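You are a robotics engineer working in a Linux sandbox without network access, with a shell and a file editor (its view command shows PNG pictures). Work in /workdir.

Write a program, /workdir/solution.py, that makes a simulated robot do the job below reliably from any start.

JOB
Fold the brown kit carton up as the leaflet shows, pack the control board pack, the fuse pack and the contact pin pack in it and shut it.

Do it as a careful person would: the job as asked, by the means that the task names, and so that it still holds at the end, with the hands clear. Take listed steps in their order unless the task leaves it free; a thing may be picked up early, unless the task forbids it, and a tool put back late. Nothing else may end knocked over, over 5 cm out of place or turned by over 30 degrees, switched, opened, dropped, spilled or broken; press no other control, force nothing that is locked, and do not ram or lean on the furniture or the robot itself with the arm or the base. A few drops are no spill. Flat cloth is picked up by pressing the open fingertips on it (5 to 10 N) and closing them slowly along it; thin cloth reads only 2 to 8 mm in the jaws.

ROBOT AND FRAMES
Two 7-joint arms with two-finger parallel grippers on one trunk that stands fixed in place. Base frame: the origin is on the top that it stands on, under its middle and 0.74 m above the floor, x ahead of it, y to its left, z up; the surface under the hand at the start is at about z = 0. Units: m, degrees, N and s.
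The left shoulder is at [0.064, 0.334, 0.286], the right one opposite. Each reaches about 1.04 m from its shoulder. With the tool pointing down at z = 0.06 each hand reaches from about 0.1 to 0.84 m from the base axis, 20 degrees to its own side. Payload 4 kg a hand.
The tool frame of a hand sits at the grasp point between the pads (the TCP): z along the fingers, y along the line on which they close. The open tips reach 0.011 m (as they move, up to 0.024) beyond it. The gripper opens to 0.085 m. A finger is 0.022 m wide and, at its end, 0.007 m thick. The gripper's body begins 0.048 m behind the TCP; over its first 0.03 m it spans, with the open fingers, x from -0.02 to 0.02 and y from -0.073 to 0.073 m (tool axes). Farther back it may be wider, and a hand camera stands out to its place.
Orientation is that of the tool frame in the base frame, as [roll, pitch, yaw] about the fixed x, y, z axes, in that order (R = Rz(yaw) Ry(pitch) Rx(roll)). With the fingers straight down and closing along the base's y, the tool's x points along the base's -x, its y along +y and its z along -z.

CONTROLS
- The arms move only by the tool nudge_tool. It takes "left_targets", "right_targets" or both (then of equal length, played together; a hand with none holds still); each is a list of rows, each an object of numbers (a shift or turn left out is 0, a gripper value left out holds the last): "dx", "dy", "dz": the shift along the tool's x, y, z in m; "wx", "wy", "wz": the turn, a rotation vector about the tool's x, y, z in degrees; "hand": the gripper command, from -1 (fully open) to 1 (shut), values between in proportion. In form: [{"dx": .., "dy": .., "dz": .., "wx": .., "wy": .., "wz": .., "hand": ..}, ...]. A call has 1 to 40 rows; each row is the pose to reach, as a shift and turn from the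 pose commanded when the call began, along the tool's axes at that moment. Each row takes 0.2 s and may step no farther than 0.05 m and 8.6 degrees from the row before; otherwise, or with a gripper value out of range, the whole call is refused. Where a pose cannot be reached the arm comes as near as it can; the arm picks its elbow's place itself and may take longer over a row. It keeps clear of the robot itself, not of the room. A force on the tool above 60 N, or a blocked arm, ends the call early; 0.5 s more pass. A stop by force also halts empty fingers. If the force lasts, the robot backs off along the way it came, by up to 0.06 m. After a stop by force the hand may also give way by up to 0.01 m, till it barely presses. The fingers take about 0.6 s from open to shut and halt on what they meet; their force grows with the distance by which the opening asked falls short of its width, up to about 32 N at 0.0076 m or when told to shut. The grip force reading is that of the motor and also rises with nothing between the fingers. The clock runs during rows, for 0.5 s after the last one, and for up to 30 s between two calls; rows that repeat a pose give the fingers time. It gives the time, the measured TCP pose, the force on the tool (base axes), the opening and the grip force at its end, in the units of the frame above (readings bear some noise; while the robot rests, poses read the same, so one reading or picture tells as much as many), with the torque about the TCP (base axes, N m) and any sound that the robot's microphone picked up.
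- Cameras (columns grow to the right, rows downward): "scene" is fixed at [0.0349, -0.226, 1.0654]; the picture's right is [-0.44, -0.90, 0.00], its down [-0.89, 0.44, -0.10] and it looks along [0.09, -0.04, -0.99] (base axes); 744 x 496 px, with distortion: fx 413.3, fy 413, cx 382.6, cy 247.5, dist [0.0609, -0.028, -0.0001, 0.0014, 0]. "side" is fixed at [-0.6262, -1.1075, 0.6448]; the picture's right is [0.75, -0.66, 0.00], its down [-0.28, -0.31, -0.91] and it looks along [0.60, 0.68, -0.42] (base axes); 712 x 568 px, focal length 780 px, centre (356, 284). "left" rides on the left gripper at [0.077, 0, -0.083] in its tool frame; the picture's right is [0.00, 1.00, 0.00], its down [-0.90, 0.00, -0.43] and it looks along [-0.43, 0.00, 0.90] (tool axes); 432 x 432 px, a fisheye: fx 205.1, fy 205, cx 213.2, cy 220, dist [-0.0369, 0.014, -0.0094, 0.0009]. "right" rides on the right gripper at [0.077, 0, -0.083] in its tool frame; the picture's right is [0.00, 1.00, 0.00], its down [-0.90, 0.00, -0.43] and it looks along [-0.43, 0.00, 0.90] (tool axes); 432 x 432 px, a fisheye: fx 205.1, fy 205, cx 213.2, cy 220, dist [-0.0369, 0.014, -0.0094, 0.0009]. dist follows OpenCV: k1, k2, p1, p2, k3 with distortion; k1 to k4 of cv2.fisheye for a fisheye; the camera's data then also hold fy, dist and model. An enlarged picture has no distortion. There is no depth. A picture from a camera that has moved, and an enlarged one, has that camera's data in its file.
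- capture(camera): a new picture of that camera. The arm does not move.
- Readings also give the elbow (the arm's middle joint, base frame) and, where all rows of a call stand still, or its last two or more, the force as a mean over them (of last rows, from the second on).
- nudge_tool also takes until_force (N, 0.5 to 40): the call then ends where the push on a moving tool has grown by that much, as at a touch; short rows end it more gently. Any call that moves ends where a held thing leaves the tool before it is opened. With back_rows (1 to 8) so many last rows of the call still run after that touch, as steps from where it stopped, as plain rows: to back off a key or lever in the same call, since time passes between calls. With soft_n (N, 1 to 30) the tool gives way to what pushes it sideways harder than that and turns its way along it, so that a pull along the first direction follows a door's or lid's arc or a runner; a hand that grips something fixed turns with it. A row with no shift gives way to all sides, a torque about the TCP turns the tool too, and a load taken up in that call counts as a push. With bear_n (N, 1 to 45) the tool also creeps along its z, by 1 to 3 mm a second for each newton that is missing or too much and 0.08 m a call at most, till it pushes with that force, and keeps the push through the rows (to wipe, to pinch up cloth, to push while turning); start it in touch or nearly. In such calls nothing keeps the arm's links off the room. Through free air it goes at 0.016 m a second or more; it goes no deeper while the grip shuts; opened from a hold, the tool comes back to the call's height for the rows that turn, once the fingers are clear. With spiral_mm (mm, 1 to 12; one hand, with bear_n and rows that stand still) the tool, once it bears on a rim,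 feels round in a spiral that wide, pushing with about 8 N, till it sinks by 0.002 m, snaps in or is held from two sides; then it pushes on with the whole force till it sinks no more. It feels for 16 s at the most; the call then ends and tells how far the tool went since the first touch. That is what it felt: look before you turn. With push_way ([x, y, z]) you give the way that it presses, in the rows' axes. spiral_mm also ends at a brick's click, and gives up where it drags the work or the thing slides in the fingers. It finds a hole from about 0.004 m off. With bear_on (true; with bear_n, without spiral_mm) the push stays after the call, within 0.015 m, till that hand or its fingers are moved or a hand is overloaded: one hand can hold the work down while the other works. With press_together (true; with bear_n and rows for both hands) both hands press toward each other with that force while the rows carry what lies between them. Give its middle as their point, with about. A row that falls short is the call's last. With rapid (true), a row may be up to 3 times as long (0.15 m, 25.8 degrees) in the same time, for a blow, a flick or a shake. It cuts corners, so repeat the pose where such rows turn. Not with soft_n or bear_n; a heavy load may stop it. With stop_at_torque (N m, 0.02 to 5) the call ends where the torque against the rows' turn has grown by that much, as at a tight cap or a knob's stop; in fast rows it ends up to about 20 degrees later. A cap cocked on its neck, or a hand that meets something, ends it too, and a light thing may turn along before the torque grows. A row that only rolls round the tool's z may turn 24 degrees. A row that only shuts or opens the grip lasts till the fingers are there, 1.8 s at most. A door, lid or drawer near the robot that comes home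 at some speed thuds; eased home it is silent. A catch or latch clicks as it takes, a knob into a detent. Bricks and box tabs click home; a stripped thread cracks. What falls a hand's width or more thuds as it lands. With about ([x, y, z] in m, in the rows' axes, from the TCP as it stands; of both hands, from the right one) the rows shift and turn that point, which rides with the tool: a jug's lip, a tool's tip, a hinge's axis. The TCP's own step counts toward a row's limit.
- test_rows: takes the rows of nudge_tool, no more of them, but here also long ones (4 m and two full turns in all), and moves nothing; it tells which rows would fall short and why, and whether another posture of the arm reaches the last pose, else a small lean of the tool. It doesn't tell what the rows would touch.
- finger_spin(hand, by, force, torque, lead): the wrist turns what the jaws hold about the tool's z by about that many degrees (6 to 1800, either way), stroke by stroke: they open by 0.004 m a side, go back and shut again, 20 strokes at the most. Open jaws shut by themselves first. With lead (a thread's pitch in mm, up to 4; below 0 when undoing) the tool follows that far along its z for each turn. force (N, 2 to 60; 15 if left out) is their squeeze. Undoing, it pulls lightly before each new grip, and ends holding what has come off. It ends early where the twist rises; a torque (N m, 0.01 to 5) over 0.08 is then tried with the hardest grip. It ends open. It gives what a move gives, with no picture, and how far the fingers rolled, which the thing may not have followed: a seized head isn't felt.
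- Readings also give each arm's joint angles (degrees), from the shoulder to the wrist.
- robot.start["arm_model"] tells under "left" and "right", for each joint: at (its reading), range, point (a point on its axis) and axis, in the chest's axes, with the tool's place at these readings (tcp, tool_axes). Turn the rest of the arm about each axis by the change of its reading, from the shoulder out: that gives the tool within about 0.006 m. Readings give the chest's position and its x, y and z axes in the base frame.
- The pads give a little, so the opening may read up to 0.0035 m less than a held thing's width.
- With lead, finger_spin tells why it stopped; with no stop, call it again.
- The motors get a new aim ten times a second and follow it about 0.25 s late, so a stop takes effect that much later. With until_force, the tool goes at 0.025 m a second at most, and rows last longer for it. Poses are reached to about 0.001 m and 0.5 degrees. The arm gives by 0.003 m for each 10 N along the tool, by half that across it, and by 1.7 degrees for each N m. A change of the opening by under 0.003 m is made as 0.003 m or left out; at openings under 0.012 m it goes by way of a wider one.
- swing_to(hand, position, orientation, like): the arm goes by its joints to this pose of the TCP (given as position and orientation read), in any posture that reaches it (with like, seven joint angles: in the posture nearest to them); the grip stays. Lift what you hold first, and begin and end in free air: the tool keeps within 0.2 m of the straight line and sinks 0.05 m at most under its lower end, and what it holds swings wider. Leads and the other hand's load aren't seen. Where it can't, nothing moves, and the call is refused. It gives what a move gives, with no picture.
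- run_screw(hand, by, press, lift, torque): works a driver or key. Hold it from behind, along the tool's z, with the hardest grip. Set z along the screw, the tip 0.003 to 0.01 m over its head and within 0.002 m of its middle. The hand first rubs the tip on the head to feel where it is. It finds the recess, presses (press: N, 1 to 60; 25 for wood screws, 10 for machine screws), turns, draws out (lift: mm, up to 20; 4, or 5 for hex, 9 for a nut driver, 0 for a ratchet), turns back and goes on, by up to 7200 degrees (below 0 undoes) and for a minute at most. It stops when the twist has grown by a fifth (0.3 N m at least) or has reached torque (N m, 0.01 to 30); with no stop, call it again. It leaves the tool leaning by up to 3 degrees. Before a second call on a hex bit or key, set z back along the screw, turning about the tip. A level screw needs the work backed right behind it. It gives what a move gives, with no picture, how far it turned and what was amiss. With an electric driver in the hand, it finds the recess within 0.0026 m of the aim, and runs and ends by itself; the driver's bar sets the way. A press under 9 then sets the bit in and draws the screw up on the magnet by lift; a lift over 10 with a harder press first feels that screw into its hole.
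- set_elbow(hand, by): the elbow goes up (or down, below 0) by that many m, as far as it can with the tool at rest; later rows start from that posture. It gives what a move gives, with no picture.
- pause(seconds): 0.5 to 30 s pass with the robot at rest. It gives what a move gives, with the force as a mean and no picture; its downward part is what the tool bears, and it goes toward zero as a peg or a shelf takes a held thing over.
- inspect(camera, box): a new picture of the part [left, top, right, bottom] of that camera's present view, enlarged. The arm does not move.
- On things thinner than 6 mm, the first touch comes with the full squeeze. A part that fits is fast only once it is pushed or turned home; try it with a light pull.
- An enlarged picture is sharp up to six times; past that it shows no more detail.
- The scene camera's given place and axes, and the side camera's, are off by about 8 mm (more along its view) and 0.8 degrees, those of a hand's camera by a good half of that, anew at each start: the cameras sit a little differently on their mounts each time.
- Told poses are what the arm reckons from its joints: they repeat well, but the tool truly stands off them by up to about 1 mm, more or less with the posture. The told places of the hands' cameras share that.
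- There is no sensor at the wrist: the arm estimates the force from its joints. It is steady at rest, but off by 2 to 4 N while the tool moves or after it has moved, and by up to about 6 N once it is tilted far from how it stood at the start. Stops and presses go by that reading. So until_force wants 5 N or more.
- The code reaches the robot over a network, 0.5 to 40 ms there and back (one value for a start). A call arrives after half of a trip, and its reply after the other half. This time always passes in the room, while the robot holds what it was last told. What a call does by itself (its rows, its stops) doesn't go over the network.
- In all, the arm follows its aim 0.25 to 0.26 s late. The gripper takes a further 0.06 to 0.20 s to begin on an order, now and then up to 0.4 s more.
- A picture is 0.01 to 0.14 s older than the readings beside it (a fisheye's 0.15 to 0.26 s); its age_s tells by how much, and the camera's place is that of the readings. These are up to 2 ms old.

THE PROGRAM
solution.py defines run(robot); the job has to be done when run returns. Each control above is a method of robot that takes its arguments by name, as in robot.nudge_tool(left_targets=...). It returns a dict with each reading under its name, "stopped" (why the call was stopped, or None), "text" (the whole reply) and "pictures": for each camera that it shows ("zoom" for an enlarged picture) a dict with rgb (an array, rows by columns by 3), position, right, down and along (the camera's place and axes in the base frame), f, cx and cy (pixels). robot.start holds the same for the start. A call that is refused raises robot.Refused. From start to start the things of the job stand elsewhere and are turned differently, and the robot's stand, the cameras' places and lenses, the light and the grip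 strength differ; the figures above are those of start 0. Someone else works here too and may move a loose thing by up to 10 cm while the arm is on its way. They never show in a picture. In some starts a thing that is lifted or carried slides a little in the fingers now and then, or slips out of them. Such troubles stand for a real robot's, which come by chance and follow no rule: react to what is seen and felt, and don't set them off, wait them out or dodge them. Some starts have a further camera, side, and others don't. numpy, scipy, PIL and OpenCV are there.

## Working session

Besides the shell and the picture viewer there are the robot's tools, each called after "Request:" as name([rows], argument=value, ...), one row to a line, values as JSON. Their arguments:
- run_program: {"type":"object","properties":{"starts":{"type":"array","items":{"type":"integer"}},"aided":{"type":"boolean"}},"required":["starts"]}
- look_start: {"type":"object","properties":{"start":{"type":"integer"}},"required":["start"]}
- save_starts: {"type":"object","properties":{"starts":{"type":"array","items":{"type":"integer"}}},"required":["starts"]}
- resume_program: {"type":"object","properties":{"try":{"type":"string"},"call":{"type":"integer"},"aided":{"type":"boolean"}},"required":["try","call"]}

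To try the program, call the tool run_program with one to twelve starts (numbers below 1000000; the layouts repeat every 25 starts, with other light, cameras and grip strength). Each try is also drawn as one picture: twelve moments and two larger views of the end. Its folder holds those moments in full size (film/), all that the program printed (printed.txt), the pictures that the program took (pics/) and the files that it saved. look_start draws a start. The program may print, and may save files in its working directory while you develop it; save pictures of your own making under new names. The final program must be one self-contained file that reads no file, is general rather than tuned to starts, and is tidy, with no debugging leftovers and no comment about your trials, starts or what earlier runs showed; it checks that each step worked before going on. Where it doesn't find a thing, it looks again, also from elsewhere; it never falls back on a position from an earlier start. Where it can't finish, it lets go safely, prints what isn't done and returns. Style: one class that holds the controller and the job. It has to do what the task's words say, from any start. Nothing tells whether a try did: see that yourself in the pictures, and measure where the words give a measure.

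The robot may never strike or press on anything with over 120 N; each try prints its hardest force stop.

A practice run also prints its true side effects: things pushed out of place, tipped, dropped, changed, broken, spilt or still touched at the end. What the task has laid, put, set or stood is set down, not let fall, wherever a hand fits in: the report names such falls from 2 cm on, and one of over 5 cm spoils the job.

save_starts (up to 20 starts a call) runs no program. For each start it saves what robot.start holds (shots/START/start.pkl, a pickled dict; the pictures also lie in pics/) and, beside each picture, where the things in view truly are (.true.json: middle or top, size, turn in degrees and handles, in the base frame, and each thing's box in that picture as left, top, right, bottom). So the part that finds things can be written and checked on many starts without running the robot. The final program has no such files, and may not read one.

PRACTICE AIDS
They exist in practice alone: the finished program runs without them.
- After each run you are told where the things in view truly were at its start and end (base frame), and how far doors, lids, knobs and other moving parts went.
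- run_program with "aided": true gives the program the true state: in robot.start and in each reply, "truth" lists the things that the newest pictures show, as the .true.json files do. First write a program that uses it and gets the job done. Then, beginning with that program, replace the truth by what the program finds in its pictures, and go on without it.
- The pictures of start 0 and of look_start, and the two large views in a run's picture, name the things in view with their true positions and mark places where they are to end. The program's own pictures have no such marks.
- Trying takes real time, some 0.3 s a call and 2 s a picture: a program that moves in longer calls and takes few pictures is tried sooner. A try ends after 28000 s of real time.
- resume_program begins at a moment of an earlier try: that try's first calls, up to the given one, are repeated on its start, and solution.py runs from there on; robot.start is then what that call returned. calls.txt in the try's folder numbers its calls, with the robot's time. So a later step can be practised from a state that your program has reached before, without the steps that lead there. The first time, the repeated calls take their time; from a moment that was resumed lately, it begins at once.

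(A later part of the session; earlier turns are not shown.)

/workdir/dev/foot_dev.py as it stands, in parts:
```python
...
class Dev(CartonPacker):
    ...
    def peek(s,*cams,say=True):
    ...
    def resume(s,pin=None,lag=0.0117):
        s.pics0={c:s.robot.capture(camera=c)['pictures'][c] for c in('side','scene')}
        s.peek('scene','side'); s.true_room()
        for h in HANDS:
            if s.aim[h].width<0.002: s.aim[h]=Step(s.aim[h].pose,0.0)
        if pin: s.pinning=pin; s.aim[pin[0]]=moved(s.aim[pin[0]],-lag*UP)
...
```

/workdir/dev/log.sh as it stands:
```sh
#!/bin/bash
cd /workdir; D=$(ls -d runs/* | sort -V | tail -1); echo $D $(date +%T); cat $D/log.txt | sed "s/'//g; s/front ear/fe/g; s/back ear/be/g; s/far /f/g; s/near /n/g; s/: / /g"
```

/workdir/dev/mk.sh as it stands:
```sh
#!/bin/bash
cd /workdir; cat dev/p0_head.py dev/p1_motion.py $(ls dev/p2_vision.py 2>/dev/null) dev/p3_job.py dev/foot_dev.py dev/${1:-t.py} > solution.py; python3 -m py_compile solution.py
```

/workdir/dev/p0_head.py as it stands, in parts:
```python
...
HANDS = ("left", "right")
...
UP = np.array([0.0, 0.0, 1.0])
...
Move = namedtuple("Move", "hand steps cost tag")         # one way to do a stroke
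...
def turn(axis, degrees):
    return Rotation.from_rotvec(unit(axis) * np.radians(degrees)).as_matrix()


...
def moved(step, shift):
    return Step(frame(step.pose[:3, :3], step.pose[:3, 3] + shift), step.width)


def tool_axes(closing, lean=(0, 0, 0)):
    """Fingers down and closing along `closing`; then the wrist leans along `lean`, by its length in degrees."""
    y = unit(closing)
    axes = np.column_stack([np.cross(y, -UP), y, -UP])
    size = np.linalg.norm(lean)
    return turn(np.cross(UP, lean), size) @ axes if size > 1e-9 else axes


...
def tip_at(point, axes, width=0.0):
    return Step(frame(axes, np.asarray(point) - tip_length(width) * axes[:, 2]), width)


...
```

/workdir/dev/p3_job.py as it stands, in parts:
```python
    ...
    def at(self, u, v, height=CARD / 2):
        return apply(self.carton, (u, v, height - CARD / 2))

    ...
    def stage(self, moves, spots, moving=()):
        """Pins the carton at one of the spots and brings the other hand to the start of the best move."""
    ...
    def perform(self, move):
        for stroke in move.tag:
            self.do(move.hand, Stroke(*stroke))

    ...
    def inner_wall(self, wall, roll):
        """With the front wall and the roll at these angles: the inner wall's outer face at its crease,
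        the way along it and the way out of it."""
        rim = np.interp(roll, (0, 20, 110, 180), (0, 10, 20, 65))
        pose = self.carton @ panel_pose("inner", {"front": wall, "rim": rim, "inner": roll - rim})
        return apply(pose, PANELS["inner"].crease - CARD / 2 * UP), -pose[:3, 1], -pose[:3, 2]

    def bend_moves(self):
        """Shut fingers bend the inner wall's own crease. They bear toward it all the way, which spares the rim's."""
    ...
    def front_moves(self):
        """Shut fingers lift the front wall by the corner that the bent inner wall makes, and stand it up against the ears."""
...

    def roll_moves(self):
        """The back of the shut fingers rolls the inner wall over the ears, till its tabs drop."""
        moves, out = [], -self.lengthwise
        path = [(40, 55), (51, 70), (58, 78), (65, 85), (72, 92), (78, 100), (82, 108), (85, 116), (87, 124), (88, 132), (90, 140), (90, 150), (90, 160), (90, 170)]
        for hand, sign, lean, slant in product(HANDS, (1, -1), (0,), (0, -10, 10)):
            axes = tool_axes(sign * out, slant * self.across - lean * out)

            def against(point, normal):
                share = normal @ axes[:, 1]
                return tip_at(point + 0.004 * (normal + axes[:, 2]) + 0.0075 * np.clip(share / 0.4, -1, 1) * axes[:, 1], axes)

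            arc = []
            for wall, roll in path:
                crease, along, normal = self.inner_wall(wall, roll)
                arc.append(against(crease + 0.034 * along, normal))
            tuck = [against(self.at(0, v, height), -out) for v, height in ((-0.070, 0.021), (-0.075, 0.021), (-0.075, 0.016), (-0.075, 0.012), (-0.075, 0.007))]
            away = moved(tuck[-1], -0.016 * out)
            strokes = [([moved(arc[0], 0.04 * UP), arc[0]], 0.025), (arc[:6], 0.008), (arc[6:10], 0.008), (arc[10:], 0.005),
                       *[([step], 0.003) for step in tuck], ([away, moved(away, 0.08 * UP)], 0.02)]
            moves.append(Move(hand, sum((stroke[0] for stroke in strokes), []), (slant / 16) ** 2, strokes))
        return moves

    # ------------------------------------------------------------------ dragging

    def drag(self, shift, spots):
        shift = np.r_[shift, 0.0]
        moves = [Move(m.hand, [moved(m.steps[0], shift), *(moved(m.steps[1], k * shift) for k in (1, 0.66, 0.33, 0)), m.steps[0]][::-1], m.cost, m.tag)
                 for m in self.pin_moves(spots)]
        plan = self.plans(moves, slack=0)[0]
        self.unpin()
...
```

Request:
resume_program(try="runs/037_start5", call=35, aided=true)

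```text
start 5: the program ran to its end; ended at 278 s after 117 calls; force stops 0; side effects: kit is still touched; picture: runs/039_start5/film.png
truly, at the start (base frame, m): brown kit carton middle [0.224, -0.134, 0.002], turned -3.0 degrees; control board pack middle [0.197, 0.263, 0.01], turned 39.0 degrees; brown kit carton inside top [0.224, -0.132, 0.003], turned -3.0 degrees; fuse pack middle [0.318, 0.268, 0.009], turned -61.0 degrees; contact pin pack middle [0.278, -0.442, 0.009], turned 5.0 degrees; brown kit carton right lid wing middle [0.34, 0.059, 0.002], turned to 0.0 degrees (shut 90.0, open 0.0); brown kit carton right back ear middle [0.344, -0.04, 0.002], turned to 0.0 degrees (shut 90.0, open 0.0); brown kit carton right front ear middle [0.333, -0.243, 0.002], turned to -0.0 degrees (shut 90.0, open 0.0); brown kit carton right side middle [0.339, -0.14, 0.002], turned to 0.0 degrees (shut 90.0, open 0.0); brown kit carton lid middle [0.234, 0.062, 0.002], turned to 0.0 degrees (shut 90.0, open 0.0); brown kit carton back wall middle [0.229, -0.034, 0.002], turned to -0.0 degrees (shut 90.0, open 0.0); brown kit carton lid flap middle [0.239, 0.153, 0.002], turned to 0.0 degrees (shut 90.0, open 0.0); brown kit carton inner wall middle [0.215, -0.289, 0.002], turned to 0.0 degrees (shut 90.0, open 0.0); brown kit carton wall top middle [0.217, -0.262, 0.002], turned to -0.0 degrees (shut 90.0, open 0.0); brown kit carton front wall middle [0.218, -0.235, 0.002], turned to -0.0 degrees (shut 90.0, open 0.0); brown kit carton left lid wing middle [0.129, 0.071, 0.002], turned to 0.0 degrees (shut 90.0, open 0.0)
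truly, at the end (base frame, m): brown kit carton middle [0.256, -0.021, 0.001], turned 4.0 degrees; control board pack middle [0.197, 0.313, 0.01], turned 4.0 degrees; brown kit carton inside top [0.255, -0.019, 0.003], turned 4.0 degrees; fuse pack middle [0.33, 0.285, 0.009], turned -62.0 degrees; contact pin pack middle [0.278, -0.442, 0.009], turned 5.0 degrees; brown kit carton right side middle [0.349, -0.014, 0.026], turned to 85.0 degrees (shut 90.0, open 0.0); brown kit carton right front ear middle [0.326, -0.091, 0.028], turned to 84.8 degrees (shut 90.0, open 0.0); brown kit carton right back ear middle [0.317, 0.06, 0.028], turned to 83.9 degrees (shut 90.0, open 0.0); brown kit carton left front ear middle [0.196, -0.101, 0.029], turned to 85.9 degrees (shut 90.0, open 0.0); brown kit carton back wall middle [0.248, 0.08, 0.002], turned to 0.1 degrees (shut 90.0, open 0.0); brown kit carton front wall middle [0.263, -0.121, 0.002], turned to 0.1 degrees (shut 90.0, open 0.0); brown kit carton left back ear middle [0.183, 0.05, 0.028], turned to 83.5 degrees (shut 90.0, open 0.0); brown kit carton wall top middle [0.265, -0.148, 0.002], turned to -0.0 degrees (shut 90.0, open 0.0); brown kit carton left side middle [0.162, -0.028, 0.026], turned to 83.9 degrees (shut 90.0, open 0.0); brown kit carton inner wall middle [0.267, -0.175, 0.002], turned to -0.0 degrees (shut 90.0, open 0.0); brown kit carton lid middle [0.241, 0.175, 0.002], turned to -0.1 degrees (shut 90.0, open 0.0)
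truly, parts that move: brown kit carton right lid wing turns from 90 (shut) to 0 (open) degrees: 0 at the start, 0 to 0.1 on the way, 0.1 at the end; brown kit carton right back ear turns from 90 (shut) to 0 (open) degrees: 0 at the start, -31.8 to 145 on the way, 83.9 at the end; brown kit carton right front ear turns from 90 (shut) to 0 (open) degrees: -0 at the start, -31.7 to 146.9 on the way, 84.8 at the end; brown kit carton right side turns from 90 (shut) to 0 (open) degrees: 0 at the start, 0 to 91.1 on the way, 85 at the end; brown kit carton lid turns from 90 (shut) to 0 (open) degrees: 0 at the start, -0.1 to 0 on the way, -0.1 at the end; brown kit carton back wall turns from 90 (shut) to 0 (open) degrees: -0 at the start, -0 to 0.2 on the way, 0.1 at the end; brown kit carton lid flap turns from 90 (shut) to 0 (open) degrees: 0 at the start, 0 to 0 on the way, 0 at the end; brown kit carton inner wall turns from 90 (shut) to 0 (open) degrees: 0 at the start, 0 to 0 on the way, -0 at the end
```

```bash
cd /workdir && dev/log.sh
```

```text
runs/039_start5 10:48:42
#4 t79 TRUE [ 0.253  -0.0204] 4.0 {fside 91.1, ffe -31.7, fbe -31.8}
  #5 t85 l tip [-52.9  10.6  90.3] lag [1.  1.3 0.4] F [ 0. -0.  1.] w 0.0 
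  #10 t94 r tip [10.4 -6.1 21.4] lag [ 0.2 -0.3  0. ] F [1. 2. 0.] w 0.0 
  #11 t96 r tip [10.4 -5.8  6.8] lag [ 0.2  0.2 11.3] F [-2. -1. 28.] w 0.0 
#11 stage left [-0.07, -0.0, -1.0, -0.0, 1.0, -0.0] [ 79.  28.  -3. 110.  -4.  42.  97.] pin (right, (0.02, 0)) [-0.35, -0.35, -0.87, 0.0, -1.0, 0.0] F [-2.0, -1.5, 27.9] 26s
  #12 t97 l tip [-159.5  -45.    12.2] lag [ 0.  -0.  -0.1] F [ 0. -1.  0.] w 0.0 
  #13 t99 l tip [-148.9  -45.2    1. ] lag [-6.2 -0.2  0.7] F [-10.  -1.   3.] w 0.0 
  #14 t101 l tip [-143.4  -45.2   19.8] lag [-6.1 -0.3 -0.9] F [-11.  -2.  -0.] w 0.0 
  #16 t106 l tip [-146.7  -44.9    1.2] lag [-1.1  0.1  0.9] F [-0.  1.  3.] w 0.0 
  #17 t112 l tip [-69.9 -44.5  25.2] lag [-2.9  0.5  6.9] F [-6.  4. 17.] w 0.0 
      {fside 91.0, ffe -31.7, fbe -31.7, nside 148.2, nfe -34.3, nbe -34.3}
  #20 t122 l tip [-99.1 -44.7 101.2] lag [-0.   0.3  0. ] F [ 1. -0. -0.] w 0.0 
      {fside 91.0, ffe -31.7, fbe -31.7, nside 87.0, nfe -15.4, nbe -15.3}
#23 t122 TRUE [ 0.2564 -0.019 ] 4.2 {fside 91.0, ffe -31.7, fbe -31.7, nside 87.0, nfe -15.4, nbe -15.3}
  REFUSED swing_to left it found no way there; nothing moved
  REFUSED swing_to left it found no way there; nothing moved
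  REFUSED swing_to left it found no way there; nothing moved
  REFUSED swing_to left it found no way there; nothing moved
  REFUSED swing_to left it found no way there; nothing moved
  REFUSED swing_to left it found no way there; nothing moved
  REFUSED swing_to left it found no way there; nothing moved
  REFUSED swing_to left it found no way there; nothing moved
  REFUSED swing_to left it found no way there; nothing moved
  REFUSED swing_to left it found no way there; nothing moved
  REFUSED swing_to left it found no way there; nothing moved
  REFUSED swing_to left it found no way there; nothing moved
#30 stage right [0.0, 0.21, -0.98, -0.0, -1.0, -0.0] [ 13.  26. -16. 114.  -7.  36. -18.] pin (left, (-0.04, 0.04)) [-0.0, -0.0, -1.0, -0.0, 1.0, -0.0] F [-1.9, 6.1, 36.3] 31s
#36 t153 TRUE [ 0.255 -0.02 ] 4.3 {fside 87.8, ffe 84.9, fbe -31.7, nside 86.9, nfe -15.4, nbe -15.3}
#42 stage right [0.0, 0.0, -1.0, 0.0, -1.0, 0.0] [ 37.  42. -24.  85.  19.  57. -62.] pin (left, (-0.04, -0.04)) [0.28, -0.0, -0.96, -0.0, 1.0, -0.0] F [-2.9, 6.8, 34.1] 25s
#48 t183 TRUE [ 0.255  -0.0206] 4.2 {fside 85.0, ffe 84.9, fbe 83.9, nside 86.9, nfe -15.3, nbe -15.3}
  REFUSED swing_to left it found no way there; nothing moved
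  REFUSED swing_to left it found no way there; nothing moved
  REFUSED swing_to left it found no way there; nothing moved
  REFUSED swing_to left it found no way there; nothing moved
  REFUSED swing_to left it found no way there; nothing moved
  REFUSED swing_to left it found no way there; nothing moved
  REFUSED swing_to left it found no way there; nothing moved
  REFUSED swing_to left it found no way there; nothing moved
  REFUSED swing_to left it found no way there; nothing moved
  REFUSED swing_to left it found no way there; nothing moved
  REFUSED swing_to left it found no way there; nothing moved
  REFUSED swing_to left it found no way there; nothing moved
#58 stage right [-0.0, -0.21, -0.98, -0.0, 1.0, -0.0] [ 81.  33.  -5. 100.   5.  60.  95.] pin (left, (0.04, -0.04)) [-0.35, -0.35, -0.87, 0.0, -1.0, 0.0] F [-2.1, 5.8, 24.4] 62s
#64 t232 TRUE [ 0.255 -0.021] 4.3 {fside 85.0, ffe 84.8, fbe 83.9, nside 84.0, nfe -15.3, nbe 83.5}
  REFUSED swing_to right it found no way there; nothing moved
  REFUSED swing_to right it found no way there; nothing moved
  REFUSED swing_to right it found no way there; nothing moved
  REFUSED swing_to right it found no way there; nothing moved
  REFUSED swing_to right it found no way there; nothing moved
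  REFUSED swing_to right it found no way there; nothing moved
  REFUSED swing_to right it found no way there; nothing moved
  REFUSED swing_to right it found no way there; nothing moved
  REFUSED swing_to right it found no way there; nothing moved
  REFUSED swing_to right it found no way there; nothing moved
  REFUSED swing_to right it found no way there; nothing moved
  REFUSED swing_to right it found no way there; nothing moved
#75 stage left [0.0, 0.0, -1.0, -1.0, 0.0, 0.0] [ 78.  31.  -4. 101.   3.  48.   2.] pin (right, (0.04, 0)) [-0.28, -0.0, -0.96, -0.0, -1.0, -0.0] F [-4.3, -5.1, 31.8] 50s
#81 t278 TRUE [ 0.2556 -0.0208] 4.2 {fside 85.0, ffe 84.8, fbe 83.9, nside 83.9, nfe 85.9, nbe 83.5}
```

```bash
cd /workdir && python3 - <<'E'
s=open('dev/p3_job.py').read()
s=s.replace("product(HANDS, (1, -1), (0,), (0, -10, 10))","product(HANDS, (1, -1), (4,), (0, -10, 10))")
s=s.replace("crease + 0.034 * along","crease + 0.037 * along")
s=s.replace("((-0.070, 0.021), (-0.075, 0.021), (-0.075, 0.016), (-0.075, 0.012), (-0.075, 0.007))","((-0.070, 0.018), (-0.077, 0.018), (-0.077, 0.012), (-0.077, 0.007), (-0.077, 0.002), (-0.077, -0.002))")
s=s.replace("(72, 92), (78, 100), (82, 108), (85, 116), (87, 124), (88, 132), (90, 140)","(72, 92), (77, 100), (80, 108), (83, 116), (85, 124), (87, 132), (89, 140)")
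s=s.replace("away = moved(tuck[-1], -0.016 * out)","away = moved(tuck[1], -0.016 * out)")
s=s.replace("(arc[:6], 0.008), (arc[6:10], 0.008), (arc[10:], 0.005),","(arc[:6], 0.008), (arc[6:8], 0.005), (arc[8:10], 0.005), (arc[10:], 0.005),")
open('dev/p3_job.py','w').write(s)
E
tail -3 runs/039_start5/calls.txt
cat > dev/t.py <<'E'
def trial(d):
    d.resume(('right',(0.04,0)),0.0115)
    back=[(u,v,0) for u in(0,) for v in(0.055,0.075,0.09)]
    W=('front','rim','inner')
    d.perform(d.stage(d.bend_moves(),back,W)); d.peek('scene','side')
    d.perform(d.stage(d.front_moves(),back,W)); d.peek('scene','side')
    d.watch=(d.at(0,-0.06,0.03),0.13); d.loud=True
    d.perform(d.stage(d.roll_moves(),back,W))
    d.peek('scene','side')
E
dev/mk.sh; sed -i 's/cat $D\/log.txt |/cat $D\/log.txt | uniq -c | sed "s\/^ *1 \/\/" |/' dev/log.sh
```

```text
114 277.9 s nudge_tool
115 278.0 s capture
116 278.0 s capture
```

Request:
resume_program(try="runs/039_start5", call=152, aided=true)

```text
refused: call: 1 to 116 in that try
```

```bash
cd /workdir && dev/log.sh
```

```text
runs/039_start5 10:49:07
#4 t79 TRUE [ 0.253  -0.0204] 4.0 {fside 91.1, ffe -31.7, fbe -31.8}
  #5 t85 l tip [-52.9  10.6  90.3] lag [1.  1.3 0.4] F [ 0. -0.  1.] w 0.0 
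  #10 t94 r tip [10.4 -6.1 21.4] lag [ 0.2 -0.3  0. ] F [1. 2. 0.] w 0.0 
  #11 t96 r tip [10.4 -5.8  6.8] lag [ 0.2  0.2 11.3] F [-2. -1. 28.] w 0.0 
#11 stage left [-0.07, -0.0, -1.0, -0.0, 1.0, -0.0] [ 79.  28.  -3. 110.  -4.  42.  97.] pin (right, (0.02, 0)) [-0.35, -0.35, -0.87, 0.0, -1.0, 0.0] F [-2.0, -1.5, 27.9] 26s
  #12 t97 l tip [-159.5  -45.    12.2] lag [ 0.  -0.  -0.1] F [ 0. -1.  0.] w 0.0 
  #13 t99 l tip [-148.9  -45.2    1. ] lag [-6.2 -0.2  0.7] F [-10.  -1.   3.] w 0.0 
  #14 t101 l tip [-143.4  -45.2   19.8] lag [-6.1 -0.3 -0.9] F [-11.  -2.  -0.] w 0.0 
  #16 t106 l tip [-146.7  -44.9    1.2] lag [-1.1  0.1  0.9] F [-0.  1.  3.] w 0.0 
  #17 t112 l tip [-69.9 -44.5  25.2] lag [-2.9  0.5  6.9] F [-6.  4. 17.] w 0.0 
      {fside 91.0, ffe -31.7, fbe -31.7, nside 148.2, nfe -34.3, nbe -34.3}
  #20 t122 l tip [-99.1 -44.7 101.2] lag [-0.   0.3  0. ] F [ 1. -0. -0.] w 0.0 
      {fside 91.0, ffe -31.7, fbe -31.7, nside 87.0, nfe -15.4, nbe -15.3}
#23 t122 TRUE [ 0.2564 -0.019 ] 4.2 {fside 91.0, ffe -31.7, fbe -31.7, nside 87.0, nfe -15.4, nbe -15.3}
     12   REFUSED swing_to left it found no way there; nothing moved
#30 stage right [0.0, 0.21, -0.98, -0.0, -1.0, -0.0] [ 13.  26. -16. 114.  -7.  36. -18.] pin (left, (-0.04, 0.04)) [-0.0, -0.0, -1.0, -0.0, 1.0, -0.0] F [-1.9, 6.1, 36.3] 31s
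#36 t153 TRUE [ 0.255 -0.02 ] 4.3 {fside 87.8, ffe 84.9, fbe -31.7, nside 86.9, nfe -15.4, nbe -15.3}
#42 stage right [0.0, 0.0, -1.0, 0.0, -1.0, 0.0] [ 37.  42. -24.  85.  19.  57. -62.] pin (left, (-0.04, -0.04)) [0.28, -0.0, -0.96, -0.0, 1.0, -0.0] F [-2.9, 6.8, 34.1] 25s
#48 t183 TRUE [ 0.255  -0.0206] 4.2 {fside 85.0, ffe 84.9, fbe 83.9, nside 86.9, nfe -15.3, nbe -15.3}
     12   REFUSED swing_to left it found no way there; nothing moved
#58 stage right [-0.0, -0.21, -0.98, -0.0, 1.0, -0.0] [ 81.  33.  -5. 100.   5.  60.  95.] pin (left, (0.04, -0.04)) [-0.35, -0.35, -0.87, 0.0, -1.0, 0.0] F [-2.1, 5.8, 24.4] 62s
#64 t232 TRUE [ 0.255 -0.021] 4.3 {fside 85.0, ffe 84.8, fbe 83.9, nside 84.0, nfe -15.3, nbe 83.5}
     12   REFUSED swing_to right it found no way there; nothing moved
#75 stage left [0.0, 0.0, -1.0, -1.0, 0.0, 0.0] [ 78.  31.  -4. 101.   3.  48.   2.] pin (right, (0.04, 0)) [-0.28, -0.0, -0.96, -0.0, -1.0, -0.0] F [-4.3, -5.1, 31.8] 50s
#81 t278 TRUE [ 0.2556 -0.0208] 4.2 {fside 85.0, ffe 84.8, fbe 83.9, nside 83.9, nfe 85.9, nbe 83.5}
```

Request:
resume_program(try="runs/039_start5", call=114, aided=true)

```text
start 5: the program ran to its end; ended at 379 s after 65 calls; force stops 0; side effects: kit back is still touched; picture: runs/040_start5/film.png
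truly, at the start (base frame, m): brown kit carton middle [0.224, -0.134, 0.002], turned -3.0 degrees; control board pack middle [0.197, 0.263, 0.01], turned 39.0 degrees; brown kit carton inside top [0.224, -0.132, 0.003], turned -3.0 degrees; fuse pack middle [0.318, 0.268, 0.009], turned -61.0 degrees; contact pin pack middle [0.278, -0.442, 0.009], turned 5.0 degrees; brown kit carton right lid wing middle [0.34, 0.059, 0.002], turned to 0.0 degrees (shut 90.0, open 0.0); brown kit carton right back ear middle [0.344, -0.04, 0.002], turned to 0.0 degrees (shut 90.0, open 0.0); brown kit carton right front ear middle [0.333, -0.243, 0.002], turned to -0.0 degrees (shut 90.0, open 0.0); brown kit carton right side middle [0.339, -0.14, 0.002], turned to 0.0 degrees (shut 90.0, open 0.0); brown kit carton lid middle [0.234, 0.062, 0.002], turned to 0.0 degrees (shut 90.0, open 0.0); brown kit carton back wall middle [0.229, -0.034, 0.002], turned to -0.0 degrees (shut 90.0, open 0.0); brown kit carton lid flap middle [0.239, 0.153, 0.002], turned to 0.0 degrees (shut 90.0, open 0.0); brown kit carton inner wall middle [0.215, -0.289, 0.002], turned to 0.0 degrees (shut 90.0, open 0.0); brown kit carton wall top middle [0.217, -0.262, 0.002], turned to -0.0 degrees (shut 90.0, open 0.0); brown kit carton front wall middle [0.218, -0.235, 0.002], turned to -0.0 degrees (shut 90.0, open 0.0); brown kit carton left lid wing middle [0.129, 0.071, 0.002], turned to 0.0 degrees (shut 90.0, open 0.0)
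truly, at the end (base frame, m): brown kit carton middle [0.256, -0.023, 0.001], turned 4.0 degrees; control board pack middle [0.197, 0.314, 0.01], turned 3.0 degrees; brown kit carton inside top [0.256, -0.021, 0.003], turned 4.0 degrees; fuse pack middle [0.333, 0.286, 0.009], turned -64.0 degrees; contact pin pack middle [0.278, -0.442, 0.009], turned 5.0 degrees; brown kit carton back wall middle [0.249, 0.078, 0.001], turned to 0.1 degrees (shut 90.0, open 0.0); brown kit carton left back ear middle [0.185, 0.049, 0.027], turned to 83.4 degrees (shut 90.0, open 0.0); brown kit carton right back ear middle [0.316, 0.058, 0.026], turned to 83.4 degrees (shut 90.0, open 0.0); brown kit carton inner wall middle [0.261, -0.106, 0.054], turned to 73.3 degrees (shut 90.0, open 0.0); brown kit carton wall top middle [0.262, -0.129, 0.043], turned to 36.1 degrees (shut 90.0, open 0.0); brown kit carton lid middle [0.243, 0.173, 0.002], turned to 0.0 degrees (shut 90.0, open 0.0); brown kit carton front wall middle [0.262, -0.114, 0.021], turned to 52.0 degrees (shut 90.0, open 0.0); brown kit carton right front ear middle [0.323, -0.094, 0.026], turned to 86.0 degrees (shut 90.0, open 0.0); brown kit carton left side middle [0.163, -0.029, 0.026], turned to 87.6 degrees (shut 90.0, open 0.0); brown kit carton right side middle [0.348, -0.017, 0.026], turned to 88.2 degrees (shut 90.0, open 0.0); brown kit carton left lid wing middle [0.138, 0.169, 0.002], turned to 0.0 degrees (shut 90.0, open 0.0)
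truly, parts that move: brown kit carton right lid wing turns from 90 (shut) to 0 (open) degrees: 0 at the start, 0 to 0.1 on the way, 0.1 at the end; brown kit carton right back ear turns from 90 (shut) to 0 (open) degrees: 0 at the start, -31.8 to 144.3 on the way, 83.4 at the end; brown kit carton right front ear turns from 90 (shut) to 0 (open) degrees: -0 at the start, -31.7 to 146.4 on the way, 86 at the end; brown kit carton right side turns from 90 (shut) to 0 (open) degrees: 0 at the start, 0 to 91.1 on the way, 88.2 at the end; brown kit carton lid turns from 90 (shut) to 0 (open) degrees: 0 at the start, -0.1 to 0.1 on the way, 0 at the end; brown kit carton back wall turns from 90 (shut) to 0 (open) degrees: -0 at the start, -0 to 0.6 on the way, 0.1 at the end; brown kit carton lid flap turns from 90 (shut) to 0 (open) degrees: 0 at the start, 0 to 0 on the way, 0 at the end; brown kit carton inner wall turns from 90 (shut) to 0 (open) degrees: 0 at the start, 0 to 125 on the way, 73.3 at the end
```

```bash
cd /workdir && dev/log.sh
```

```text
runs/040_start5 10:58:33
#4 t277 TRUE [ 0.256  -0.0208] 4.3 {fside 85.6, ffe 85.0, fbe 83.5, nside 83.5, nfe 86.0, nbe 83.5}
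#11 stage right [0.0, -0.24, -0.97, -1.0, -0.0, -0.0] [  48.   17.    6.  133.   15.   40. -140.] pin (left, (0, 0.09)) [0.0, 0.0, -1.0, 0.0, -1.0, 0.0] F [-4.5, 4.0, 37.7] 25s
#23 t320 TRUE [ 0.255  -0.0194] 3.7 {front 1.1, rim 2.5, inner 66.9, fside 85.6, ffe 85.0, fbe 83.4, nside 83.5, nfe 86.0, nbe 83.4}
#24 stage right [0.0, -0.07, -1.0, -1.0, 0.0, -0.0] [  38.   14.   -1.  135.    7.   33. -131.] pin (left, (0, 0.09)) [0.0, 0.0, -1.0, 0.0, -1.0, 0.0] F [-3.1, 6.2, 38.2] 4s
#34 t346 TRUE [ 0.2546 -0.0188] 3.2 {front 49.7, rim 2.6, inner 67.4, fside 85.5, ffe 85.1, fbe 83.4, nside 83.4, nfe 86.0, nbe 83.4}
  #35 t350 l tip [-1.1 88.4 89.9] lag [-0.5  0.6 -0.1] F [ 1. -1.  0.] w 0.0 
  #38 t360 l tip [-10.4  84.9  21.5] lag [-0.6  0.6  0.1] F [ 0.  0. -0.] w 0.0 
  #39 t361 l tip [-9.7 84.   6.5] lag [ 0.1 -0.1 11.1] F [-0.  2. 31.] w 0.0 
#39 stage right [0.0, -0.07, -1.0, 0.0, -1.0, 0.0] [ 42.  14.  -4. 130.   6.  40. -48.] pin (left, (0, 0.09)) [-0.35, -0.35, -0.87, 0.0, -1.0, 0.0] F [-0.1, 1.8, 31.0] 21s
  #40 t363 r tip [  -0.7 -127.3   71.5] lag [-0.7  0.  -0. ] F [-0.  0.  0.] w 0.0 
      {front 49.6, rim 2.6, inner 67.4, fside 85.5, ffe 85.1, fbe 83.4, nside 83.4, nbe 83.4}
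  #42 t366 r tip [  0.1 -53.3  58.4] lag [ 0.  -0.5  0. ] F [ 1. -1.  2.] w 0.0 
      {front 82.0, rim 5.6, inner 91.1, fside 85.5, ffe 88.5, fbe 83.4, nside 83.4, nbe 83.4}
  #44 t367 r tip [ -0.1 -39.2  45.2] lag [-0.2  0.1  1. ] F [ 0. -1.  2.] w 0.0 
      {front 89.1, rim 7.6, inner 103.9, fside 85.5, ffe 89.5, fbe 83.4, nside 83.4, nbe 83.4}
  #46 t369 r tip [  0.3 -36.2  32.7] lag [0.3 0.2 1.2] F [1. 1. 3.] w 0.0 
      {front 88.8, rim 9.0, inner 116.8, fside 85.5, ffe 89.5, fbe 83.4, nside 84.2, nbe 83.4}
  #48 t371 r tip [  0.5 -45.7  16.7] lag [0.5 6.2 3.8] F [-1.  9.  8.] w 0.0 
      {front 90.2, rim 29.5, inner 124.5, fside 86.5, ffe 89.6, fbe 83.4, nside 86.3, nbe 83.4}
  #50 t372 r tip [  1.  -51.1  14.2] lag [0.9 7.3 0.7] F [-1. 13. -2.] w 0.0 
      {front 90.3, rim 37.6, inner 124.8, fside 87.0, ffe 89.7, fbe 83.4, nside 86.9, nbe 83.4}
  #52 t373 r tip [  1.6 -56.4  13.6] lag [1.5 9.  0.2] F [ 0. 18. -4.] w 0.0 
      {front 90.5, rim 45.1, inner 124.9, fside 87.4, ffe 89.8, fbe 83.4, nside 87.3, nbe 83.4}
  #54 t374 r tip [  1.8 -57.1  11.9] lag [1.6 8.4 4.4] F [-1. 15.  6.] w 0.0 
      {front 90.5, rim 48.0, inner 123.5, fside 87.6, ffe 89.8, fbe 83.4, nside 87.6, nbe 83.4}
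  #56 t375 r tip [  1.8 -57.4  11.5] lag [1.6 8.3 9. ] F [-3. 12. 20.] w 0.0 
      {front 90.4, rim 50.6, inner 121.7, fside 87.7, ffe 89.8, fbe 83.4, nside 87.7, nbe 83.4}
  #58 t376 r tip [  2.  -57.5  10.1] lag [ 1.7  8.4 12.6] F [-4. 12. 30.] w 0.0 
      {front 89.5, rim 65.9, inner 107.4, fside 88.1, ffe 89.6, fbe 83.4, nside 88.1, nbe 83.4}
  #60 t377 r tip [  2.  -57.5   9.3] lag [ 1.7  8.5 15.8] F [-5. 12. 38.] w 0.0 
      {front 89.3, rim 71.6, inner 101.6, fside 88.2, ffe 89.5, fbe 83.4, nside 88.2, nbe 83.4}
  #62 t379 r tip [ -0.2 -50.2  93.2] lag [-0.3 -0.4 -0.3] F [ 0.  1. -1.] w 0.0 
      {front 52.0, rim 36.1, inner 73.3, fside 88.2, ffe 86.0, fbe 83.4, nside 87.6, nbe 83.4}
#65 t379 TRUE [ 0.2558 -0.0228] 3.8 {front 52.0, rim 36.1, inner 73.3, fside 88.2, ffe 86.0, fbe 83.4, nside 87.6, nbe 83.4}
```

```bash
cd /workdir && tail -3 runs/040_start5/calls.txt; cat > dev/t.py <<'E'
def trial(d):
    d.resume(('left',(0,0.09)),0.011)
    back=[(u,v,0) for u in(0,) for v in(0.055,0.075,0.09)]
    W=('front','rim','inner')
    d.watch=(d.at(0,-0.06,0.03),0.13); d.loud=True
    d.perform(d.stage(d.roll_moves(),back,W))
    d.peek('scene','side')
E
python3 - <<'E'
s=open('dev/p3_job.py').read()
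a=s.index('        path = [(40, 55)'); b=s.index('\n',a)
s=s[:a]+"        path = [(40, 85), (51, 100), (58, 106), (65, 111), (72, 116), (77, 121), (81, 126), (84, 131), (87, 136), (89, 141), (90, 146), (90, 152), (90, 160), (90, 170)]"+s[b:]
s=s.replace("rim = np.interp(roll, (0, 20, 110, 180), (0, 10, 20, 65))","rim = np.interp(roll, (0, 20, 110, 180), (0, 10, 20, 65)) if not wall else (roll - 38) / 2")
s=s.replace("(arc[:6], 0.008), (arc[6:8], 0.005)","(arc[:4], 0.008), (arc[4:6], 0.008), (arc[6:8], 0.005)")
open('dev/p3_job.py','w').write(s)
E
dev/mk.sh
```

```text
177 378.8 s inspect
178 378.8 s capture
179 378.8 s capture
```

Request:
resume_program(try="runs/040_start5", call=177, aided=true)

```text
start 5: the program ran to its end; ended at 400 s after 33 calls; force stops 1, the hardest at 62 N; side effects: kit back is still touched; picture: runs/041_start5/film.png
truly, at the start (base frame, m): brown kit carton middle [0.224, -0.134, 0.002], turned -3.0 degrees; control board pack middle [0.197, 0.263, 0.01], turned 39.0 degrees; brown kit carton inside top [0.224, -0.132, 0.003], turned -3.0 degrees; fuse pack middle [0.318, 0.268, 0.009], turned -61.0 degrees; contact pin pack middle [0.278, -0.442, 0.009], turned 5.0 degrees; brown kit carton right lid wing middle [0.34, 0.059, 0.002], turned to 0.0 degrees (shut 90.0, open 0.0); brown kit carton right back ear middle [0.344, -0.04, 0.002], turned to 0.0 degrees (shut 90.0, open 0.0); brown kit carton right front ear middle [0.333, -0.243, 0.002], turned to -0.0 degrees (shut 90.0, open 0.0); brown kit carton right side middle [0.339, -0.14, 0.002], turned to 0.0 degrees (shut 90.0, open 0.0); brown kit carton lid middle [0.234, 0.062, 0.002], turned to 0.0 degrees (shut 90.0, open 0.0); brown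 kit carton back wall middle [0.229, -0.034, 0.002], turned to -0.0 degrees (shut 90.0, open 0.0); brown kit carton lid flap middle [0.239, 0.153, 0.002], turned to 0.0 degrees (shut 90.0, open 0.0); brown kit carton inner wall middle [0.215, -0.289, 0.002], turned to 0.0 degrees (shut 90.0, open 0.0); brown kit carton wall top middle [0.217, -0.262, 0.002], turned to -0.0 degrees (shut 90.0, open 0.0); brown kit carton front wall middle [0.218, -0.235, 0.002], turned to -0.0 degrees (shut 90.0, open 0.0); brown kit carton left lid wing middle [0.129, 0.071, 0.002], turned to 0.0 degrees (shut 90.0, open 0.0)
truly, at the end (base frame, m): brown kit carton middle [0.258, -0.03, 0.002], turned 4.0 degrees; control board pack middle [0.197, 0.314, 0.01], turned 3.0 degrees; brown kit carton inside top [0.257, -0.028, 0.003], turned 4.0 degrees; fuse pack middle [0.333, 0.286, 0.009], turned -64.0 degrees; contact pin pack middle [0.278, -0.442, 0.009], turned 5.0 degrees; brown kit carton back wall middle [0.25, 0.071, 0.002], turned to 0.0 degrees (shut 90.0, open 0.0); brown kit carton left back ear middle [0.187, 0.042, 0.027], turned to 83.4 degrees (shut 90.0, open 0.0); brown kit carton right back ear middle [0.316, 0.051, 0.025], turned to 83.4 degrees (shut 90.0, open 0.0); brown kit carton inner wall middle [0.264, -0.124, 0.051], turned to 73.2 degrees (shut 90.0, open 0.0); brown kit carton lid middle [0.244, 0.166, 0.002], turned to 0.0 degrees (shut 90.0, open 0.0); brown kit carton wall top middle [0.266, -0.144, 0.036], turned to 36.0 degrees (shut 90.0, open 0.0); brown kit carton front wall middle [0.264, -0.125, 0.017], turned to 39.8 degrees (shut 90.0, open 0.0); brown kit carton left front ear middle [0.199, -0.109, 0.027], turned to 86.0 degrees (shut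 90.0, open 0.0); brown kit carton right front ear middle [0.325, -0.1, 0.025], turned to 87.2 degrees (shut 90.0, open 0.0); brown kit carton left side middle [0.165, -0.036, 0.026], turned to 87.3 degrees (shut 90.0, open 0.0); brown kit carton right side middle [0.348, -0.023, 0.026], turned to 90.7 degrees (shut 90.0, open 0.0)
truly, parts that move: brown kit carton right lid wing turns from 90 (shut) to 0 (open) degrees: 0 at the start, 0 to 0.1 on the way, 0.1 at the end; brown kit carton right back ear turns from 90 (shut) to 0 (open) degrees: 0 at the start, 0 to 83.5 on the way, 83.4 at the end; brown kit carton right front ear turns from 90 (shut) to 0 (open) degrees: -0 at the start, -0 to 92.9 on the way, 87.2 at the end; brown kit carton right side turns from 90 (shut) to 0 (open) degrees: 0 at the start, 0 to 91.8 on the way, 90.7 at the end; brown kit carton lid turns from 90 (shut) to 0 (open) degrees: 0 at the start, -0.1 to 0.1 on the way, 0 at the end; brown kit carton back wall turns from 90 (shut) to 0 (open) degrees: -0 at the start, -0 to 0.6 on the way, 0 at the end; brown kit carton lid flap turns from 90 (shut) to 0 (open) degrees: 0 at the start, 0 to 0 on the way, 0 at the end; brown kit carton inner wall turns from 90 (shut) to 0 (open) degrees: 0 at the start, 0 to 125 on the way, 73.2 at the end
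```

```bash
cd /workdir && dev/log.sh
```

```text
runs/041_start5 11:05:42
#4 t379 TRUE [ 0.2558 -0.0228] 3.8 {front 52.0, rim 36.1, inner 73.3, fside 88.2, ffe 86.0, fbe 83.4, nside 87.6, nfe 86.0, nbe 83.4}
#5 stage right [0.0, -0.07, -1.0, -0.0, -1.0, 0.0] [ 47.  15.  -1. 128.   5.  40. -48.] pin (left, (0, 0.09)) [-0.36, -0.36, -0.86, 0.0, -1.0, 0.0] F [1.1, -5.6, 30.6] 2s
  #6 t382 r tip [  -0.7 -108.1   68.2] lag [-0.7 -0.6  0. ] F [ 1.  1. -1.] w 0.0 
      {front 52.0, rim 36.1, inner 73.3, fside 88.2, ffe 86.0, fbe 83.4, nside 87.6, nfe 86.0, nbe 83.4}
  #8 t384 r tip [ -0.3 -61.9  55.3] lag [-0.3  0.2 -0.4] F [-0.  1.  0.] w 0.0 
      {front 56.8, rim 38.4, inner 78.2, fside 88.1, ffe 86.4, fbe 83.4, nside 87.5, nfe 86.0, nbe 83.4}
  #10 t385 r tip [  0.2 -43.2  45.2] lag [0.1 0.1 1.7] F [ 0. -1.  5.] w 0.0 
      {front 69.6, rim 39.4, inner 82.4, fside 90.6, ffe 92.9, fbe 83.4, nside 91.1, nfe 95.3, nbe 83.4}
  #12 t386 r tip [  0.6 -35.9  36.9] lag [0.5 1.  3.9] F [-1. -1.  8.] w 0.0 
      {front 72.5, rim 33.2, inner 90.0, fside 91.8, ffe 89.1, fbe 83.4, nside 92.0, nfe 97.0, nbe 83.4}
  #14 t387 r tip [  1.  -35.5  35.6] lag [ 0.9  1.9 11.3] F [-1. -2. 27.] w 0.0 
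      {front 74.2, rim 27.4, inner 96.4, fside 91.8, ffe 89.2, fbe 83.4, nside 92.1, nfe 97.1, nbe 83.4}
  #16 t389 r tip [  0.9 -34.4  33.6] lag [ 0.6 16.7 21.5] F [-9. 18. 48.] w 0.0 
      {front 77.4, rim 18.4, inner 105.9, fside 91.8, ffe 89.3, fbe 83.4, nside 92.2, nfe 97.1, nbe 83.4}
  #18 t390 r tip [  1.5 -34.8  33.2] lag [ 1.1 23.1 19.8] F [-10.  30.  41.] w 0.0 
      {front 78.0, rim 18.4, inner 106.4, fside 91.8, ffe 89.3, fbe 83.4, nside 92.2, nfe 96.7, nbe 83.4}
  #20 t391 r tip [  3.4 -38.8  32.6] lag [ 3.1 25.8 19.2] F [-9. 33. 38.] w 0.0 
      {front 78.1, rim 18.4, inner 107.0, fside 91.8, ffe 89.3, fbe 83.4, nside 92.2, nfe 95.9, nbe 83.4}
  #22 nudge_tool [stops so far 1, the hardest at 62 N, stopped in row 2 (right hand) the force on the tool passed its limit at 62 N (the readings are from after the stop); the commanded pose is now the measured one]
  #22 t393 r tip [  3.9 -38.5  31.3] lag [0. 0. 0.] F [ 0.  0. -0.] w 0.0 (SHORT, [54.3, 29.8, -0.1, 125.9, 3.7, 24.7, -53.3])
      {front 52.0, rim 30.3, inner 74.2, fside 91.6, ffe 88.5, fbe 83.4, nside 88.0, nfe 86.9, nbe 83.4}
  #24 nudge_tool [stops so far 1, the hardest at 62 N]
  #24 t396 r tip [ -0.2 -66.3   3.5] lag [-0.2 -0.4  1. ] F [-0.  2.  2.] w 0.0 
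      {front 25.7, rim 39.3, inner 89.9, fside 91.5, ffe 87.6, fbe 83.4, nside 88.4, nfe 85.8, nbe 83.4}
  #26 nudge_tool [stops so far 1, the hardest at 62 N]
  #26 t397 r tip [ -0.1 -66.3   3. ] lag [-0.2 -0.4  5.5] F [-1. -0. 14.] w 0.0 
      {front 25.5, rim 39.4, inner 90.5, fside 91.5, ffe 87.6, fbe 83.4, nside 88.2, nfe 86.0, nbe 83.4}
  #28 nudge_tool [stops so far 1, the hardest at 62 N]
  #28 t398 r tip [ -0.1 -66.2   2.7] lag [-0.2 -0.3  9.2] F [-2. -1. 25.] w 0.0 
      {front 25.4, rim 39.4, inner 90.7, fside 91.5, ffe 87.6, fbe 83.4, nside 88.1, nfe 86.0, nbe 83.4}
  #30 nudge_tool [stops so far 1, the hardest at 62 N]
  #30 t400 r tip [ -1.1 -50.6  94.1] lag [-1.2 -0.8  0.6] F [-0.  1. -1.] w 0.0 
      {front 39.8, rim 36.0, inner 73.2, fside 90.7, ffe 87.2, fbe 83.4, nside 87.3, nfe 86.0, nbe 83.4}
#33 t400 TRUE [ 0.2576 -0.0296] 4.1 {front 39.8, rim 36.0, inner 73.2, fside 90.7, ffe 87.2, fbe 83.4, nside 87.3, nfe 86.0, nbe 83.4}
```

```bash
cd /workdir
python3 - <<'E'
s=open('dev/p3_job.py').read()
s=s.replace("rim = np.interp(roll, (0, 20, 110, 180), (0, 10, 20, 65)) if not wall else (roll - 38) / 2","rim = np.interp(roll, (0, 20, 110, 180), (0, 10, 20, 65))")
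a=s.index('    def roll_moves(self):'); b=s.index('    # ------------------------------------------------------------------ dragging')
new='''    def roll_moves(self):
        """The back of the shut fingers rolls the inner wall over the ears; then their knuckle bears on the rim
        while their tips push the wall home, so that its tabs drop."""
        moves, out = [], -self.lengthwise
        path = [(40, 55), (51, 70), (58, 78), (65, 85), (72, 92), (77, 100), (80, 108), (83, 116), (85, 124), (87, 132), (89, 140), (90, 150)]
        for hand, sign, slant in product(HANDS, (1, -1), (0, -10, 10)):
            def leaning(degrees):
                return turn(np.cross(out, UP), degrees) @ tool_axes(sign * out, slant * self.across)

            def against(point, normal, axes):
                share = normal @ axes[:, 1]
                return tip_at(point + 0.004 * (normal + axes[:, 2]) + 0.0075 * np.clip(share / 0.4, -1, 1) * axes[:, 1], axes)

            def knuckle(lean, v, height):
                axes = leaning(lean)
                return tip_at(self.at(0, v, height) + 0.041 * axes[:, 2] - 0.0185 * sign * axes[:, 1], axes)

            arc = []
            for wall, roll in path:
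                crease, along, normal = self.inner_wall(wall, roll)
                arc.append(against(crease + 0.037 * along, normal, leaning(-12)))
            tuck = [knuckle(*row) for row in ((-12, -0.0715, 0.047), (-6, -0.0725, 0.045), (0, -0.074, 0.045), (6, -0.076, 0.045), (6, -0.077, 0.040), (6, -0.077, 0.035))]
            away = knuckle(6, -0.06, 0.06)
            strokes = [([moved(arc[0], 0.04 * UP), arc[0]], 0.025), (arc[:6], 0.008), (arc[6:9], 0.005), (arc[9:], 0.005),
                       *[([step], 0.003) for step in tuck], ([away, moved(away, 0.08 * UP)], 0.02)]
            moves.append(Move(hand, sum((stroke[0] for stroke in strokes), []), (slant / 16) ** 2, strokes))
        return moves

'''
s=s[:a]+new+s[b:]
open('dev/p3_job.py','w').write(s)
E
dev/mk.sh; sed -n 150,156p runs/040_start5/calls.txt
```

```text
150 353.7 s swing_to
151 358.8 s swing_to
152 359.9 s nudge_tool
153 361.4 s nudge_tool
154 362.6 s nudge_tool
155 362.6 s inspect
156 365.7 s nudge_tool
```

Request:
resume_program(try="runs/040_start5", call=153, aided=true)

```text
start 5: the program ran to its end; ended at 381 s after 29 calls; force stops 0; side effects: kit back is still touched; picture: runs/042_start5/film.png
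truly, at the start (base frame, m): brown kit carton middle [0.224, -0.134, 0.002], turned -3.0 degrees; control board pack middle [0.197, 0.263, 0.01], turned 39.0 degrees; brown kit carton inside top [0.224, -0.132, 0.003], turned -3.0 degrees; fuse pack middle [0.318, 0.268, 0.009], turned -61.0 degrees; contact pin pack middle [0.278, -0.442, 0.009], turned 5.0 degrees; brown kit carton right lid wing middle [0.34, 0.059, 0.002], turned to 0.0 degrees (shut 90.0, open 0.0); brown kit carton right back ear middle [0.344, -0.04, 0.002], turned to 0.0 degrees (shut 90.0, open 0.0); brown kit carton right front ear middle [0.333, -0.243, 0.002], turned to -0.0 degrees (shut 90.0, open 0.0); brown kit carton right side middle [0.339, -0.14, 0.002], turned to 0.0 degrees (shut 90.0, open 0.0); brown kit carton lid middle [0.234, 0.062, 0.002], turned to 0.0 degrees (shut 90.0, open 0.0); brown kit carton back wall middle [0.229, -0.034, 0.002], turned to -0.0 degrees (shut 90.0, open 0.0); brown kit carton lid flap middle [0.239, 0.153, 0.002], turned to 0.0 degrees (shut 90.0, open 0.0); brown kit carton inner wall middle [0.215, -0.289, 0.002], turned to 0.0 degrees (shut 90.0, open 0.0); brown kit carton wall top middle [0.217, -0.262, 0.002], turned to -0.0 degrees (shut 90.0, open 0.0); brown kit carton front wall middle [0.218, -0.235, 0.002], turned to -0.0 degrees (shut 90.0, open 0.0); brown kit carton left lid wing middle [0.129, 0.071, 0.002], turned to 0.0 degrees (shut 90.0, open 0.0)
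truly, at the end (base frame, m): brown kit carton middle [0.254, -0.021, 0.001], turned 3.0 degrees; control board pack middle [0.197, 0.314, 0.01], turned 3.0 degrees; brown kit carton inside top [0.254, -0.019, 0.003], turned 3.0 degrees; fuse pack middle [0.333, 0.286, 0.009], turned -64.0 degrees; contact pin pack middle [0.278, -0.442, 0.009], turned 5.0 degrees; brown kit carton back wall middle [0.249, 0.08, 0.001], turned to 0.1 degrees (shut 90.0, open 0.0); brown kit carton left back ear middle [0.185, 0.052, 0.027], turned to 83.4 degrees (shut 90.0, open 0.0); brown kit carton right back ear middle [0.316, 0.059, 0.027], turned to 83.4 degrees (shut 90.0, open 0.0); brown kit carton inner wall middle [0.259, -0.109, 0.059], turned to 72.9 degrees (shut 90.0, open 0.0); brown kit carton wall top middle [0.26, -0.128, 0.043], turned to 20.9 degrees (shut 90.0, open 0.0); brown kit carton lid middle [0.244, 0.175, 0.002], turned to 0.0 degrees (shut 90.0, open 0.0); brown kit carton front wall middle [0.259, -0.112, 0.021], turned to 51.8 degrees (shut 90.0, open 0.0); brown kit carton left front ear middle [0.195, -0.099, 0.027], turned to 86.0 degrees (shut 90.0, open 0.0); brown kit carton right front ear middle [0.322, -0.093, 0.027], turned to 85.4 degrees (shut 90.0, open 0.0); brown kit carton left side middle [0.162, -0.025, 0.026], turned to 87.5 degrees (shut 90.0, open 0.0); brown kit carton right side middle [0.347, -0.016, 0.026], turned to 87.5 degrees (shut 90.0, open 0.0)
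truly, parts that move: brown kit carton right lid wing turns from 90 (shut) to 0 (open) degrees: 0 at the start, 0 to 0.1 on the way, 0.1 at the end; brown kit carton right back ear turns from 90 (shut) to 0 (open) degrees: 0 at the start, 0 to 83.5 on the way, 83.4 at the end; brown kit carton right front ear turns from 90 (shut) to 0 (open) degrees: -0 at the start, -0 to 89.7 on the way, 85.4 at the end; brown kit carton right side turns from 90 (shut) to 0 (open) degrees: 0 at the start, 0 to 87.5 on the way, 87.5 at the end; brown kit carton lid turns from 90 (shut) to 0 (open) degrees: 0 at the start, -0.1 to 0.1 on the way, 0 at the end; brown kit carton back wall turns from 90 (shut) to 0 (open) degrees: -0 at the start, -0 to 0.2 on the way, 0.1 at the end; brown kit carton lid flap turns from 90 (shut) to 0 (open) degrees: 0 at the start, 0 to 0 on the way, 0 at the end; brown kit carton inner wall turns from 90 (shut) to 0 (open) degrees: 0 at the start, 0 to 124.1 on the way, 72.9 at the end
```

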